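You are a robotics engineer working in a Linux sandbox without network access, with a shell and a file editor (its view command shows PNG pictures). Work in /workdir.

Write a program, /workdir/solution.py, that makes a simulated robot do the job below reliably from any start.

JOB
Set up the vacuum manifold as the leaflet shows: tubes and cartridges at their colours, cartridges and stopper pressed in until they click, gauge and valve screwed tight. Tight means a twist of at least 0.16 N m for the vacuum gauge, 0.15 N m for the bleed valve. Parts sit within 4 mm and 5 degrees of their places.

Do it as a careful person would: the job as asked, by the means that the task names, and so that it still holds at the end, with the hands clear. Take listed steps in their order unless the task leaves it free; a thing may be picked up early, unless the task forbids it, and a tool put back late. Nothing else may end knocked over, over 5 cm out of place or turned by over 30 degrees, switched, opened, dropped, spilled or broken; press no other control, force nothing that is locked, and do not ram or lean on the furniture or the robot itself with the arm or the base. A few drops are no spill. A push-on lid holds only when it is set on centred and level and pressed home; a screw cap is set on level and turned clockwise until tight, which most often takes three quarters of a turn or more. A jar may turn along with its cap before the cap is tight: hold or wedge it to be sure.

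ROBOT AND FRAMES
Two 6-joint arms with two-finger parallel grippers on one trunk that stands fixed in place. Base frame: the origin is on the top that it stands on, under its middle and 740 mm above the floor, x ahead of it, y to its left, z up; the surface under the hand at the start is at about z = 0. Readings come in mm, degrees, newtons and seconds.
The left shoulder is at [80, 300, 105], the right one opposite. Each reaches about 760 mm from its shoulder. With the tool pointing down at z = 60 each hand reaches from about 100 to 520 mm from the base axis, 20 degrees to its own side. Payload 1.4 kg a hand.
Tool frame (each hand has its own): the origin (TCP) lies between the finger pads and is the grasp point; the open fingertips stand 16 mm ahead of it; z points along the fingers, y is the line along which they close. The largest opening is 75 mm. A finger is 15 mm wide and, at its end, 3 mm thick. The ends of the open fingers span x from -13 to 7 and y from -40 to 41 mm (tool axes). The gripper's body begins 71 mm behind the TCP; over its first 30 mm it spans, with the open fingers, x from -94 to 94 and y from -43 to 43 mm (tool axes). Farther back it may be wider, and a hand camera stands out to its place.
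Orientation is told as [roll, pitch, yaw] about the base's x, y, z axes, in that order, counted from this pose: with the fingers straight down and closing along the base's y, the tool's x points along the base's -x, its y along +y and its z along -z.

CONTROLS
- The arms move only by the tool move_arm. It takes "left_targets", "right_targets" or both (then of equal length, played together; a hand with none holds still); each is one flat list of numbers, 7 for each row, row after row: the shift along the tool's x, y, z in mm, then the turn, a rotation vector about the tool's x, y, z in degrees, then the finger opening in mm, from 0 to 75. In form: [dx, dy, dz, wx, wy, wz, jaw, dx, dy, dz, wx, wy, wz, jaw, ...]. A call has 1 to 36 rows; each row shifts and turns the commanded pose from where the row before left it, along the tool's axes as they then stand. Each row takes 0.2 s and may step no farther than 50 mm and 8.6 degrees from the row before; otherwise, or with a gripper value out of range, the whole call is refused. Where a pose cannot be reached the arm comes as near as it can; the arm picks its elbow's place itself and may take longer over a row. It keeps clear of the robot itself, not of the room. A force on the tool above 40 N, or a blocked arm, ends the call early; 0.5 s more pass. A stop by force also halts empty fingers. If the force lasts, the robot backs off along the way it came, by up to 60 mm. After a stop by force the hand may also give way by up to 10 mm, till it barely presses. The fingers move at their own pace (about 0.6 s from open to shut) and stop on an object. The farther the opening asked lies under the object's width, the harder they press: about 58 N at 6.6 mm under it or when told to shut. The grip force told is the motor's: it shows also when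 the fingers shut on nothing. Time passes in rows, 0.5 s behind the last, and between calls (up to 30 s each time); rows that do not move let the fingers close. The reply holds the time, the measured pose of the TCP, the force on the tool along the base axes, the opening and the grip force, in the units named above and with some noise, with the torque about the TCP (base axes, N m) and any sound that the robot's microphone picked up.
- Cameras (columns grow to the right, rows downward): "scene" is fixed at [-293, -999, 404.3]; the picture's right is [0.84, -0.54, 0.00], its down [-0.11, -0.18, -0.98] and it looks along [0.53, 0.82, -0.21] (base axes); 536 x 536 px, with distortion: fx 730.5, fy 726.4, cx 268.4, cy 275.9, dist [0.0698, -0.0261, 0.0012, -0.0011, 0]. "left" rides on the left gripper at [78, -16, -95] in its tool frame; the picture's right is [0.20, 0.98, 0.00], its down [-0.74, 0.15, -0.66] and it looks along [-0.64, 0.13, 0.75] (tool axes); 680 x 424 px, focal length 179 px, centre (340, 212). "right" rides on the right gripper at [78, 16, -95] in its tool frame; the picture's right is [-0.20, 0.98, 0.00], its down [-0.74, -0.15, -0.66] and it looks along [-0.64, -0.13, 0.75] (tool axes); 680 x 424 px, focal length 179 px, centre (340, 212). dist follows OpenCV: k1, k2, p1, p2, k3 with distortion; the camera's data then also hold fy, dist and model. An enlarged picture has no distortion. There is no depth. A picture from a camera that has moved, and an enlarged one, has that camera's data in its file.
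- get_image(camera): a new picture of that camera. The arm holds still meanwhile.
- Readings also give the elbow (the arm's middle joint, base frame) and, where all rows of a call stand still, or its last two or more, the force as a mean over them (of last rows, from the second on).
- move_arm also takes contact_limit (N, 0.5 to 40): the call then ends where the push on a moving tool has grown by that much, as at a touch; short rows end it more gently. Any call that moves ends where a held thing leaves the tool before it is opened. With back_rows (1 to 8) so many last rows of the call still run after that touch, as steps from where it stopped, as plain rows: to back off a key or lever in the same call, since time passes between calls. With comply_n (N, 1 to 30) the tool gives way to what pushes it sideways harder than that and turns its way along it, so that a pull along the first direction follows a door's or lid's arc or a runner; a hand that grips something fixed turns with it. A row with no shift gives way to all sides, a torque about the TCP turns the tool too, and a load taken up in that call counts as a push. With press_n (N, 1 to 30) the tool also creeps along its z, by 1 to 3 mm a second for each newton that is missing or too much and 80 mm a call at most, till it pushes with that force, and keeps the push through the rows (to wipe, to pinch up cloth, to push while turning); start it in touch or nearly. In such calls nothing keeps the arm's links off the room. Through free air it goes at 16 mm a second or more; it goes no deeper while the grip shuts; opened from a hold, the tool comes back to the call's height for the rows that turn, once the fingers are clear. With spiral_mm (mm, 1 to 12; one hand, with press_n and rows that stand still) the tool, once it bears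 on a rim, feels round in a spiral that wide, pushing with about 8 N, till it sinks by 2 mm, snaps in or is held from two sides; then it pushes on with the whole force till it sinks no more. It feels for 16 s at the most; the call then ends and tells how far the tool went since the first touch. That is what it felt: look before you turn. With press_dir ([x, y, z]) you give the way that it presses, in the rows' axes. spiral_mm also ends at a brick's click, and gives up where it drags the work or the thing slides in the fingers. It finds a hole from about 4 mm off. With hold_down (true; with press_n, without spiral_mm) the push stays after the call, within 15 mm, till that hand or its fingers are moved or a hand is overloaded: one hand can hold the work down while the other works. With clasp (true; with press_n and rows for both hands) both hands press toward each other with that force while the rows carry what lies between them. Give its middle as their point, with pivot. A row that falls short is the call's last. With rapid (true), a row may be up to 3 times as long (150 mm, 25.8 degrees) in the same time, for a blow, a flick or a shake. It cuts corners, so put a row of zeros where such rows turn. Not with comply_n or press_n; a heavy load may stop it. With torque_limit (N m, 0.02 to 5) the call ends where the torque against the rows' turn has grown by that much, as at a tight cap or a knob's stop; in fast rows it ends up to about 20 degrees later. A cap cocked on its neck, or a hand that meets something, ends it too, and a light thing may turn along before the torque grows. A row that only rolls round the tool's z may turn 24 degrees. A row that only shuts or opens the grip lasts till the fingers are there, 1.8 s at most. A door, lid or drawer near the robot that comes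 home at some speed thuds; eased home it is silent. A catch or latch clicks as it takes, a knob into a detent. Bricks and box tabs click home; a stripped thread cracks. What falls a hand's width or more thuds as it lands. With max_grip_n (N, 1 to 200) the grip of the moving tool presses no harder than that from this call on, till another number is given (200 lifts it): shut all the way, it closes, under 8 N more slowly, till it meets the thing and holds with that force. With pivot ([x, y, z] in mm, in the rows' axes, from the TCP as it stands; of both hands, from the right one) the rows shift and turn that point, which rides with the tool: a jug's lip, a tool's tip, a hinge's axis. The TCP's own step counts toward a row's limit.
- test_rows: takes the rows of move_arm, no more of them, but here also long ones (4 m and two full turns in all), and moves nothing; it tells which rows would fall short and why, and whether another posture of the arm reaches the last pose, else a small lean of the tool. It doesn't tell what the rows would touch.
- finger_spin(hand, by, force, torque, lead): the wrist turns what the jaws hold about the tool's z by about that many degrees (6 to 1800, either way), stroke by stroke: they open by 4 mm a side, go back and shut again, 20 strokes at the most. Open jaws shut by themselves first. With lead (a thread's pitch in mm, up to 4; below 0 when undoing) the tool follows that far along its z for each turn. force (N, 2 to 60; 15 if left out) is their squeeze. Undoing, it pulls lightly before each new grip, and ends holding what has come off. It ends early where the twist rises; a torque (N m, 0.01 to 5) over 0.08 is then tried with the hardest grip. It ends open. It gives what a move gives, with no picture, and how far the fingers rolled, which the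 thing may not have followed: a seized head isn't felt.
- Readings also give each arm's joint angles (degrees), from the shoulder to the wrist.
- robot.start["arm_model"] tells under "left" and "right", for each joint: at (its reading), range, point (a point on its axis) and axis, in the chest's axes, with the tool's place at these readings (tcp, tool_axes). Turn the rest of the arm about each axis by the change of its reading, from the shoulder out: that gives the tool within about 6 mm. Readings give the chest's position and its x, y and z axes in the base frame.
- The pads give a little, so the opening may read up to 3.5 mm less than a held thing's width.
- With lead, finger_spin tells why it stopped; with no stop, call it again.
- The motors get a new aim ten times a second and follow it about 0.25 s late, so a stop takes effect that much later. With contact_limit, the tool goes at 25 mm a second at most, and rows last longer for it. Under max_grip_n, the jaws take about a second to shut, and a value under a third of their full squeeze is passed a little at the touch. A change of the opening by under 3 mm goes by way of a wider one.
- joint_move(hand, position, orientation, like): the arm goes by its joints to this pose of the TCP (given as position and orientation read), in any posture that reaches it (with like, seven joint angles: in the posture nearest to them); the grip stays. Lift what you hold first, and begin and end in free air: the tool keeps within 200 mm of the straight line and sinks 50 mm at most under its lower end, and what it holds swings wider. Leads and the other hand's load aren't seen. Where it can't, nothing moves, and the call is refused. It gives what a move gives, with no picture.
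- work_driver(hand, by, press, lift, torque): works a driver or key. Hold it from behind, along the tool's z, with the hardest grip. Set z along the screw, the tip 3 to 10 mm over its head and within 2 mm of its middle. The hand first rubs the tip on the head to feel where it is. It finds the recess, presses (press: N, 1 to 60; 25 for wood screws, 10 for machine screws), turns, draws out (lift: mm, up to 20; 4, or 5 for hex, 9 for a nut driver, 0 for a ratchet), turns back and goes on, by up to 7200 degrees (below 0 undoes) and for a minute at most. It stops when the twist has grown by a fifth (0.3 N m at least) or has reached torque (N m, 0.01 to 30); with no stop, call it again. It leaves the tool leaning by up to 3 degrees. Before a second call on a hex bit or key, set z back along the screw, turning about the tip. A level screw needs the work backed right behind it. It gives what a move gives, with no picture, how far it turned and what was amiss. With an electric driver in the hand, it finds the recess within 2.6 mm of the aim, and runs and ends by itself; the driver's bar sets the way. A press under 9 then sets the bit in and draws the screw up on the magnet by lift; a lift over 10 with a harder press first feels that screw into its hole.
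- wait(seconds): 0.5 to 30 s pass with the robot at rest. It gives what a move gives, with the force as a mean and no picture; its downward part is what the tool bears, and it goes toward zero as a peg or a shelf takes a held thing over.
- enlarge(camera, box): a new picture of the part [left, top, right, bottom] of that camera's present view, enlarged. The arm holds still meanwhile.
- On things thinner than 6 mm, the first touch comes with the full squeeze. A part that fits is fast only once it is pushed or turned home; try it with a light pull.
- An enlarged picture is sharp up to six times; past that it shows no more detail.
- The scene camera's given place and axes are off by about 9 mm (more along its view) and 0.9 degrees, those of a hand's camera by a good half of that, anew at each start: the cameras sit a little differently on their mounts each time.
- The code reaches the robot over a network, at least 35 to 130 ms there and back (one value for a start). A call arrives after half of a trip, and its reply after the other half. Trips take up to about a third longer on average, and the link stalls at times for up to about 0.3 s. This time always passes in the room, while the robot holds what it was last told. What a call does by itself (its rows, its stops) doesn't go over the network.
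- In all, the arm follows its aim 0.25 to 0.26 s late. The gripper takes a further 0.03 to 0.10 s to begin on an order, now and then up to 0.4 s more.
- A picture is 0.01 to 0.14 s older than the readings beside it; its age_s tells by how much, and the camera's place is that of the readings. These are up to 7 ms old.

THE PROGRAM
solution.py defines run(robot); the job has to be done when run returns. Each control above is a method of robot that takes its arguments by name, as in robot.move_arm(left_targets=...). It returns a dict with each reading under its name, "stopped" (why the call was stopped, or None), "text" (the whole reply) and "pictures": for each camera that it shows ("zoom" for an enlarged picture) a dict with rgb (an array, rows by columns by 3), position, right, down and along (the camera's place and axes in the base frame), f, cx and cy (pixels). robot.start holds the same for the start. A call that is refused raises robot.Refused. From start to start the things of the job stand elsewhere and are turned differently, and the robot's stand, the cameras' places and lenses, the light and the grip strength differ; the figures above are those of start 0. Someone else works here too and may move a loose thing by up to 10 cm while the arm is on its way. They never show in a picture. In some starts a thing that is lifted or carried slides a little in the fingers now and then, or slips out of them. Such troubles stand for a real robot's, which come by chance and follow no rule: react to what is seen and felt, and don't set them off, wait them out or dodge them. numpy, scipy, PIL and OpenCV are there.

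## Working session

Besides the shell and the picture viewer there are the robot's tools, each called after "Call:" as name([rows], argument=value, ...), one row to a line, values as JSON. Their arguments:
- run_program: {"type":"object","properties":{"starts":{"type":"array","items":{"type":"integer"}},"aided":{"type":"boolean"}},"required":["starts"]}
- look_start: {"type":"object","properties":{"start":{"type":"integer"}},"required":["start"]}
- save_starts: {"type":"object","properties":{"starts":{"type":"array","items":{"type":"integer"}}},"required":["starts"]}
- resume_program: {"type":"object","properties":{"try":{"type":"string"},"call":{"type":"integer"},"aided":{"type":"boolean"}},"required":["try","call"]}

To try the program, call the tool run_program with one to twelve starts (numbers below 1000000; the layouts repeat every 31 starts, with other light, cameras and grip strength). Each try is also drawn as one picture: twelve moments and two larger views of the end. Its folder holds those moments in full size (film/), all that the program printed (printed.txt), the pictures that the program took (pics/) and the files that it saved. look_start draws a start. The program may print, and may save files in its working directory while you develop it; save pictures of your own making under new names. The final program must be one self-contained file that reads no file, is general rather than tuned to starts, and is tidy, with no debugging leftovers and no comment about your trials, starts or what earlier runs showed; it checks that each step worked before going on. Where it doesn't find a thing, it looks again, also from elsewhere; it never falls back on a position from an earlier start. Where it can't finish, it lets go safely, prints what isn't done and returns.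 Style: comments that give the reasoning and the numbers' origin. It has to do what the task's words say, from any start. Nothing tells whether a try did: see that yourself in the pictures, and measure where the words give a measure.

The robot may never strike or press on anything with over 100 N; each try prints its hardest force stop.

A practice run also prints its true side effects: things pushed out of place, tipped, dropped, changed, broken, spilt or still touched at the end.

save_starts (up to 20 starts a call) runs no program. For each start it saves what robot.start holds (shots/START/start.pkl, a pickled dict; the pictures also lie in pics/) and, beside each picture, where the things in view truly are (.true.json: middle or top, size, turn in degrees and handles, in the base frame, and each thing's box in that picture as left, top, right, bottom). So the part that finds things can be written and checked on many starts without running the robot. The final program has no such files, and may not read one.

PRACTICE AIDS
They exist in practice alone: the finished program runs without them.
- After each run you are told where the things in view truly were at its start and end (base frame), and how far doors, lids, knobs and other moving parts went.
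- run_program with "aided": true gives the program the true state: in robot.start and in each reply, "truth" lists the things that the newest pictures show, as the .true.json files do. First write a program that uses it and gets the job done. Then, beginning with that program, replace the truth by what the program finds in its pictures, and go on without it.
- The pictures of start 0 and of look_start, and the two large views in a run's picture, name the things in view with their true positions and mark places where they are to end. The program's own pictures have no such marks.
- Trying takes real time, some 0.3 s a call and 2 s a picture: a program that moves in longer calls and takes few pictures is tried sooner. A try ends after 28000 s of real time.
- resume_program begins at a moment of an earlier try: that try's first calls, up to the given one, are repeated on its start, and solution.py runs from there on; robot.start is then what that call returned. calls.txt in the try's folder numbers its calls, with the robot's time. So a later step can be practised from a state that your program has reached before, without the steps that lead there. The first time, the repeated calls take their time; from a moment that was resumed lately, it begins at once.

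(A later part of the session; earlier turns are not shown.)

View /tmp/w/m.png

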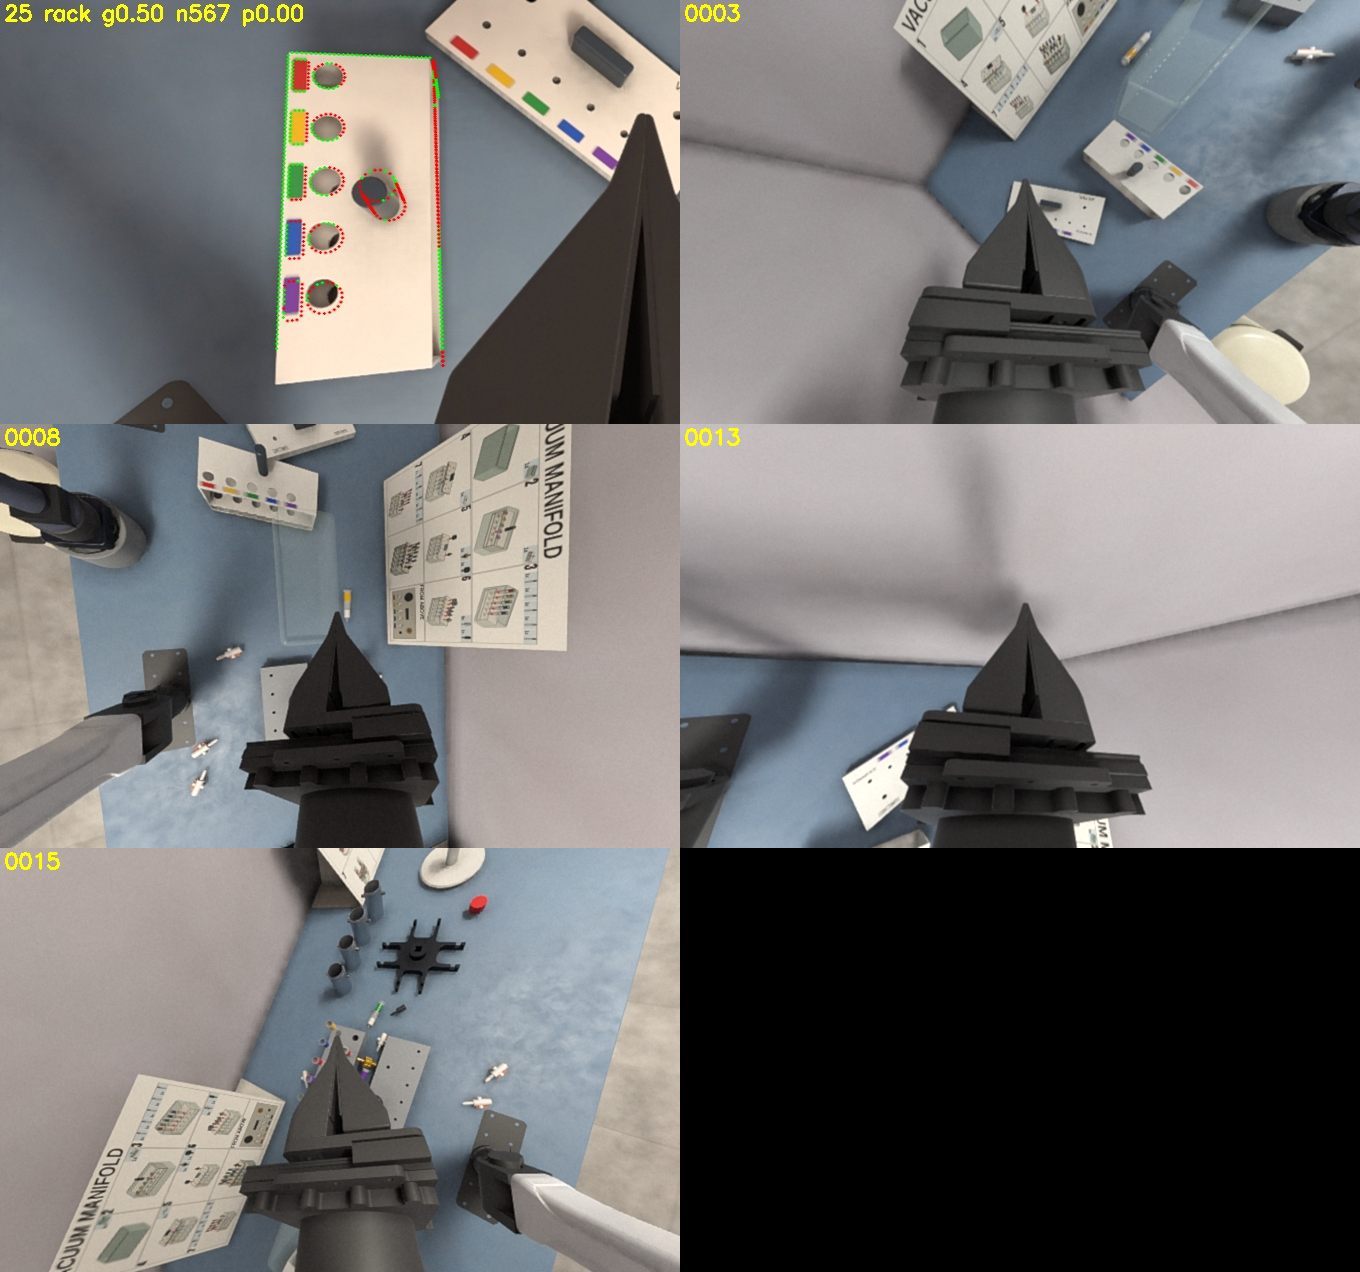

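```bash
cd /workdir && wc -l src/* && cat src/f_arm.py
```

```text
   214 src/a_geo.py
   317 src/b_vision.py
   189 src/c_parts.py
   101 src/d_calib.py
   191 src/e_room.py
   346 src/f_arm.py
   624 src/g_find.py
   188 src/h_plan.py
   453 src/j_job.py
   114 src/y_dev.py
    51 src/z_dev.py
  2788 total
# ---------------------------------------------------------------------------------------------
# An arm: its readings, its pictures and its moves

PARK = vec(-10, -30, 95, 70, 90, 0)  # drawn in and high, over the robot's own foot
JOINT_REACH = vec(6, 6, 6, 4.5, 3.5, 2.5)  # about how many mm the hand moves for a degree of each joint
STIFFNESS = vec(80, 80, 80, 10, 10, 10)  # of the joints, N m per radian
ROOMY = 20.0  # clearance on the way: the arm trails its command and cuts corners by about 10 mm
OVERHEAD = 112.0  # a loose thing may be where it was not seen; the tallest, a tube in its stand, has 104 mm


class Trouble(Exception):
    """A step did not go as it should."""


class Lost(Trouble):
    """A thing is not where it should be."""

    def __init__(self, thing, why, dropped=False):
        super().__init__(f"the {thing.name} {why}")
        self.thing, self.dropped = thing, dropped


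class Arm:
    def __init__(self, robot, name, room, calibration):
        self.robot, self.name, self.room, self.calibration = robot, name, room, calibration
        self.side, self.other = (1 if name == "left" else -1), None
        self.clicked = False  # whether a click has been heard since this was last cleared
        self.take(robot.start)
        self.command, self.bias, self.jaw = self.read, EYE, min(75.0, self.width)
        self.adrift = False  # after a stop, the commanded pose is known only roughly
        self.aside = PARK  # where it waits while the other arm works
        self.held = self.choice = None  # the thing in the hand, and the grip that was chosen for it
        self.grip, self.grips = None, []  # its pose in the tool frame, and the single measures of that
        self.closed = 0.0  # the opening at which the fingers met it
        self.mount = self.eye = nominal_camera(self.side)  # the camera's pose in the tool frame: as told, as measured
        self.random = np.random.default_rng(0)
        # The gripper's grey body fills the bottom of each picture and tells the camera's colour cast.
        grey = robot.start["pictures"][name]["rgb"][340:415, 305:375].reshape(-1, 3).mean(0) + 1
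        self.gains = grey.mean() / grey

    def take(self, reply):
        angles = Rotation.from_euler("xyz", reply[self.name + "_orientation"], degrees=True)
        self.read = frame(angles.as_matrix(), reply[self.name + "_position"]) @ TOOL_DOWN
        self.q = np.delete(reply[self.name + "_joint angles"], 2)
        self.width, self.squeeze = reply[self.name + "_width"], reply[self.name + "_grasp_force"]
        self.clicked |= any("snap" in line or "click" in line for line in reply["text"].splitlines() if "heard" in line)
        self.force, self.torque = (np.array(reply[self.name + k]) for k in ("_contact_force", "_ft_torque"))

    @property
    def tip(self):
        """From the tool frame that the readings go by to that of the real fingers."""
        return self.mount @ exp6(self.calibration.terms[self.side][MOUNT]) @ inv(self.eye)

    @property
    def tool(self):
        """Where the fingers truly are."""
        return correction(self.side, self.calibration.terms[self.side], self.q) @ self.read @ self.tip

    @property
    def posture(self):
        """The joint angles that truly go with that pose."""
        q = inverse(self.side, self.tool)
        return self.q if np.isnan(q).any() else q

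    def as_read(self, poses):
        """What the readings will be when the fingers are at these poses."""
        read = wanted = poses @ inv(self.tip)
        for _ in range(2):
            q = inverse(self.side, read)
            q = np.where(np.isnan(q), vec(0, 70, 16, 40, 90, 0), q)
            read = inv(correction(self.side, self.calibration.terms[self.side], q)) @ wanted
        return read

    # Pictures

    def develop(self, picture):
        shot = Shot(picture, self.gains)
        shot.side, shot.q = self.side, self.q
        shot.read[:3, 3] = put(self.read, self.mount[:3, 3])  # the place that comes with it is a little off
        shot.screens = [hull(put(inv(self.eye), piece)) for piece in hand_pieces(self.width)]
        shot.cam = self.calibration.camera(self.side, shot.q, shot.read)
        self.log(shot, picture)  #dbg
        return shot

    def robot_mask(self, shot):
        """Where the robot itself shows in a picture."""
        bulk = TRUNK + arm_bulk(self.side, self.q, 0)[:2] + arm_bulk(-self.side, self.other.q, 0)[:6]
        pieces = [put(self.tool, piece) for piece in hand_pieces(self.width + 4)]
        pieces.append(put(self.tool, corners((-96, -50, -110), (14, 50, -50))))
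        return silhouette(shot, pieces + [put(place, corners(-half, half)) for place, half, _ in bulk],
                          int(shot.f / 25))

    def picture(self, box=None):
        if box is None:
            return self.develop(self.robot.get_image(camera=self.name)["pictures"][self.name])
        return self.develop(self.robot.enlarge(camera=self.name, box=[int(v) for v in box])["pictures"]["zoom"])

    def pixels(self, points):
        """Where points fall in the plain picture, and which are in front of the camera."""
        local = put(inv(self.tool @ self.eye), points)
        return (340, 212) + 179.3 * local[:, :2] / np.maximum(local[:, 2:], 1), local[:, 2] > 20

    def zoom(self, points, slack=8.0):
        """The largest picture, up to 4 px a mm, that holds the points with some mm of slack around them."""
        points = np.asarray(points, float)
        least = max(1 / 6, 179.3 / 4 / max(60, np.median(put(inv(self.tool @ self.eye), points)[:, 2])))
        uv, ahead = self.pixels((points[:, None] + slack * np.vstack([np.eye(3), -np.eye(3)])).reshape(-1, 3))
        uv = np.clip(uv[ahead] if ahead.any() else uv, 0, (680, 424))
        full = vec(680, 424)
        size = np.floor(full * np.clip((np.ptp(uv, axis=0) / full).max(), least, 1))
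        corner = np.clip(np.rint((uv.min(0) + uv.max(0) - size) / 2), 0, full - size)
        return self.picture([*corner, *(corner + size)])

    def find_fingers(self):
        """Measures where the camera sits relative to the open fingers. Returns whether it worked."""
        shot, model = self.picture((204, 127, 476, 297)), finger_model(self.side)
        shot.cam, shot.screens = EYE, []
        tries = sorted((shifted(model, shot, slide(0, 0, z), 55) for z in range(-18, 19, 3)), key=lambda t: -t[0])
        fit = max((refine(model, [shot], pose, EYE, sigmas(6, 6, 7, 0.2, 0.2, 0.3)) for _, pose in tries[:3]),
                  key=lambda f: f.good)
        say(self.name, "fingers", round(fit.good, 2), fit.pose[:3, 3].round(1))  #dbg
        if fit.good > 0.75:
            self.eye = nominal_camera(self.side) @ inv(fit.pose)
        return fit.good > 0.75

    # Clearance and paths

    def clearance(self, poses, opening, load=None, ignore=(), q=None, alone=False):
        """Least clearance of the arm at each tool pose, with load: points that it carries.

        Alone, it reckons with the other arm standing aside.
        """
        q = np.nan_to_num(inverse(self.side, poses)) if q is None else q
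        frames = links(self.side, q)
        points, radii = hand_balls(self.side, opening)
        if load is not None:
            points, radii = np.vstack([points, load]), np.r_[radii, np.zeros(len(load))]
        hand = put(poses, points)
        own = bulk_distance((hand @ frames[1][:, :3, :3] + inv(frames[1])[:, None, :3, 3]).reshape(-1, 3),
                            np.tile(radii, len(q)), [(slide(0, 0, 140), vec(34, 34, 140), 34.0)])
        arm = np.stack([put(frames[k], centre) for k, centre, _ in ARM_BALLS], 1)
        radii = np.r_[radii, [r for _, _, r in ARM_BALLS]]
        other = self.other.aside if alone else self.other.posture
        extra = TRUNK + FEET + arm_bulk(-self.side, other, self.other.width)
        gaps = self.room.distance(np.concatenate([hand, arm], 1).reshape(-1, 3), np.tile(radii, len(q)),
                                  (self.held, *ignore), extra).reshape(len(q), -1)
        gaps[:, -len(ARM_BALLS)] += 2 * ROOMY  # the upper arm starts at its own column
        return np.minimum(gaps.min(1), own.reshape(len(q), -1).min(1) + 5)

    def lowest(self, poses, opening, load=None):
        """Height of the lowest point of the hand and its load."""
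        points, radii = hand_balls(self.side, opening)
        low = (put(poses, points)[..., 2] - radii).min(-1)
        return low if load is None else np.minimum(low, put(poses, load)[..., 2].min(-1))

    @property
    def load(self):
        return None if self.held is None else put(self.grip, shell(self.held.model))

    def route(self, goal):
        """Joint angles of a clear way to the goal, by a search among raised and random postures."""
        start, load = self.posture, self.load

        def length(a, b):
            return norm((a - b) * JOINT_REACH, axis=-1)

        def room_at(q):
            poses = forward(self.side, q)
            gaps = self.clearance(poses, self.width, load, q=q)
            if self.held is not None and self.held.kind in ("rack", "lid"):  # carried about level
                gaps[(poses @ self.grip)[:, 2, 2] < 0.85] = -1
            return np.c_[gaps, self.lowest(poses, self.width, load)]

        ends = room_at(np.array([start, goal]))
        ends -= np.c_[(1.5, 1.5), 1.5 + 0.12 * ends[:, 1]]

        def free(q, roomy):
            """Near the ends of the way there may be as little room as at the ends themselves."""
            near = [end + np.outer(length(q, at), (0.12, 0.25)) for end, at in zip(ends, (start, goal))]
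            return (room_at(q) >= np.minimum(np.minimum(*near), (roomy, OVERHEAD * roomy / ROOMY))).all(1)

        def clear(a, b, roomy):
            return free(np.linspace(a, b, 3 + int(length(a, b) / 14)), roomy).all()

        if clear(start, goal, ROOMY):
            return np.array([start, goal])
        for roomy, count in ((ROOMY, 60), (ROOMY, 200), (0.6 * ROOMY, 300)):
            nodes = self.postures(start, goal, count)
            nodes = np.vstack([start, goal, nodes[free(nodes, roomy)]])
            cost = length(nodes[:, None], nodes) + 40
            heap, reached, checks = [(0.0, 0.0, 0, 0)], {}, 0
            while heap and 1 not in reached and checks < 5 * count:
                _, spent, node, parent = heapq.heappop(heap)
                checks += node not in reached
                if node not in reached and (node == 0 or clear(nodes[parent], nodes[node], roomy)):
                    reached[node] = parent
                    for k in {1, *np.argsort(cost[node])[:25]} - set(reached):
                        heapq.heappush(heap, (spent + cost[node, k] + 1.6 * cost[k, 1] * (k != 1),
                                              spent + cost[node, k], k, node))
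            if 1 in reached:
                path = [1]
                while path[-1]:
                    path.append(reached[path[-1]])
                return nodes[path[::-1]]
        raise Trouble(f"the {self.name} arm has no clear way")

    def postures(self, start, goal, count):
        """Postures on the way between two, with the hand raised, drawn in and tilted by random amounts."""
        r = self.random.uniform(size=(6, 3 * count))
        share = np.clip(r[0] * 2 - 0.5, 0, 1)[:, None]
        poses = forward(self.side, start + share * (goal - start))
        out = unit((poses[:, :3, 3] - arm_base(self.side)) * (1, 1, 0))
        poses[:, :3, 3] += r[1, :, None] * (260 * r[2, :, None] * Z - 170 * (r[3, :, None] - 0.25) * out)
        tilt = np.cross(out, Z) * np.radians(55 * r[1] * (r[4] - 0.3))[:, None]
        poses[:, :3, :3] = Rotation.from_rotvec(tilt).as_matrix() @ poses[:, :3, :3]
        q = inverse(self.side, poses)
        q[r[5] < 0.15] = (PARK + self.random.normal(size=q.shape) * (35, 15, 15, 15, 25, 40))[r[5] < 0.15]
        return q[margin(q) > 4][:count]

    # Moves

    def send(self, commands, **options):
        """Plays commanded poses as rows. Returns the reply of the last call."""
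        commands = np.concatenate([[self.command], commands])
        gaps, twists = distance(commands[:-1], commands[1:])
        commands = np.concatenate([between(a, b, 1 + int(max(gap / 48, twist / 8.3)))  # a row's limits
                                   for a, b, gap, twist in zip(commands, commands[1:], gaps, twists)])
        steps = log6(inv(np.concatenate([[self.command], commands[:-1]])) @ commands)
        rows = np.c_[steps[:, :3], np.degrees(steps[:, 3:]), np.full(len(steps), self.jaw)]
        for first in range(0, len(rows), 36):
            reply = self.robot.move_arm(**{self.name + "_targets": rows[first:first + 36].ravel().tolist()}, **options)
            self.take(reply)
            self.other.take(reply)
            self.command = commands[:first + 36][-1]
            self.note(reply, options)  #dbg
            if reply["stopped"]:
                self.command, self.bias, self.adrift = self.read, EYE, True
                break
        thing = self.held
        if thing is not None:
            thing.pose = self.tool @ self.grip
            if "left the tool" in (reply["stopped"] or "") or self.width < self.closed / 2 or self.squeeze < 4:
                self.held = None
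                raise Lost(thing, "slipped out of the fingers", dropped=True)
        return reply

    def follow(self, poses, speed, still=0, **options):
        """Runs along closely spaced true poses at up to speed mm a row, easing in and out."""
        commands = np.concatenate([[self.command], self.as_read(poses) @ self.bias])
        gap, twist = distance(commands[:-1], commands[1:])
        course = np.r_[0, np.cumsum(np.maximum(gap / speed, twist / min(7.0, speed / 3)) + 1e-9)]
        marks = [0.0]
        while marks[-1] < course[-1]:
            ease = 0.35 + 0.6 * min(marks[-1], course[-1] - marks[-1]) if speed > 10 else 1
            marks.append(marks[-1] + min(1, ease))
        at = np.interp(vec(*marks[1:]) * course[-1] / marks[-1], course, np.arange(len(course)))
        i = np.minimum(at.astype(int), len(commands) - 2)
        rows = commands[i] @ exp6(log6(inv(commands[i]) @ commands[i + 1]) * (at - i)[:, None])
        return self.send(list(rows) + [rows[-1]] * still, **options)

    def line(self, goal, speed=12.0, **options):
        """Straight to a true pose."""
        start = self.tool
        return self.follow(between(start, goal, 1 + int(distance(start, goal)[0] / 25)), speed, **options)

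    def travel(self, goal):
        """To a true pose or to joint angles, around everything."""
        q = goal if goal.ndim == 1 else inverse(self.side, goal)
        if margin(q) < 0:
            raise Trouble(f"the {self.name} arm cannot reach there")
        for _ in range(3):
            path = self.route(q)
            self.bias = EYE
            dense = np.vstack([np.linspace(a, b, 2 + int(abs(a - b).max() / 2))[1:] for a, b in zip(path, path[1:])])
            reply = self.follow(forward(self.side, dense), 40.0, still=2)
            if self.adrift and not reply["stopped"]:  # in free air the reading shows the command again
                say("   command off", log6(inv(self.command) @ self.read)[:3])  #dbg
                self.command, self.adrift = self.read, False
            if not reply["stopped"] and distance(self.tool, forward(self.side, q))[0] < 20:
                return
        raise Trouble(f"the {self.name} arm was stopped on its way: {reply['stopped']}")

    def step(self, pose):
        """A short move to a true pose. Returns by how much the held thing's tip, or the tool, misses its place."""
        aim = self.as_read(pose) @ self.bias
        gap, twist = distance(self.command, aim)
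        reply = self.send(between(self.command, aim, 1 + int(max(gap / 6, twist / 3))))
        if reply["stopped"]:
            raise Trouble(f"the {self.name} arm was stopped: {reply['stopped']}")
        tip = np.zeros(3) if self.held is None else self.grip[:3, 3]
        say("      step", put(self.tool, tip) - put(pose, tip))  #dbg
        return put(self.tool, tip) - put(pose, tip)

    def creep(self, poses):
        """Steps through true poses in free air. Returns the last miss.

        Friction makes the tool lag by up to 3 mm, but steadily while it goes one way: each step makes
        up for the lag that the steps before have shown.
        """
        for k, pose in enumerate(poses):
            miss = self.step(pose)
            if norm(miss) > (8 if k < 2 else 3.5):
                raise Trouble(f"something holds the {self.name} hand back")
            self.bias = exp6(0.8 * log6(inv(self.tool) @ pose)) @ self.bias
        return miss

    def jaws(self, opening, **options):
        self.jaw = float(np.clip(opening, 0, 75))
        return self.send([self.command] * 2, **options)

    def retreat(self):
        """Draws the empty hand out of close quarters: along the fingers or upward, whichever has more room."""
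        tool = self.tool
        ways = np.array([between(tool, slide(0, 0, up) @ tool @ slide(0, 0, -back), 5)
                         for up, back in ((0, 40), (20, 20), (40, 0), (0, 20))])
        gaps = self.clearance(ways.reshape(-1, 4, 4), self.width).reshape(4, 5)
        worth = np.where(margin(inverse(self.side, ways)).min(1) > 0, np.minimum(gaps, 12).sum(1) + (9, 0, 0, 0), -999)
        if self.clearance(tool[None], self.width)[0] < ROOMY and worth.max() > -999:
            self.line(ways[worth.argmax(), -1])

    def spin(self, pose):
        """By how much the hand is turned about the axis of a thing that it holds at that pose."""
        return heading((inv(pose) @ self.tool @ self.grip)[:3, 0])

    def swing(self, pose, angle, height, still=0, **options):
        """Brings the fingers to the opening last set, then turns the hand about that axis to the angle."""
        now = self.spin(pose)
        spins = np.r_[np.linspace(now, angle, 2 + int(abs(angle - now) / 7))[1:], [angle] * still]
        rows = self.as_read(slide(0, 0, height) @ pose @ turn(Z, spins) @ inv(self.grip)) @ self.bias
        return self.send([self.command, *rows], **options)

    def braced(self, poses, force):
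        """Commands with which the soft joints hold the tool at true poses while the held thing pushes down."""
        reads = self.as_read(poses) @ self.bias
        q, tip = inverse(self.side, reads), put(reads, self.grip[:3, 3])
        torques = np.stack([(np.cross(tip - f[..., :3, 3], -force * Z / 1000) * (f[..., :3, :3] @ axis)).sum(-1)
                            for f, axis in zip(links(self.side, q), joint_axes(self.side))], -1)
        return forward(self.side, q + np.degrees(torques / STIFFNESS))

    def push(self, pose, force):
        """Pushes the held thing down with about that force. Returns by how much its tip misses its place."""
        aim = self.braced(pose, force)
        gap, twist = distance(self.command, aim)
        self.send(between(self.command, aim, 1 + int(max(gap / 3, twist / 1.5))))
        say("      push", force, (self.tool @ self.grip - pose @ self.grip)[:3, 3], self.force, self.clicked)  #dbg
        return (self.tool @ self.grip - pose @ self.grip)[:3, 3]
```

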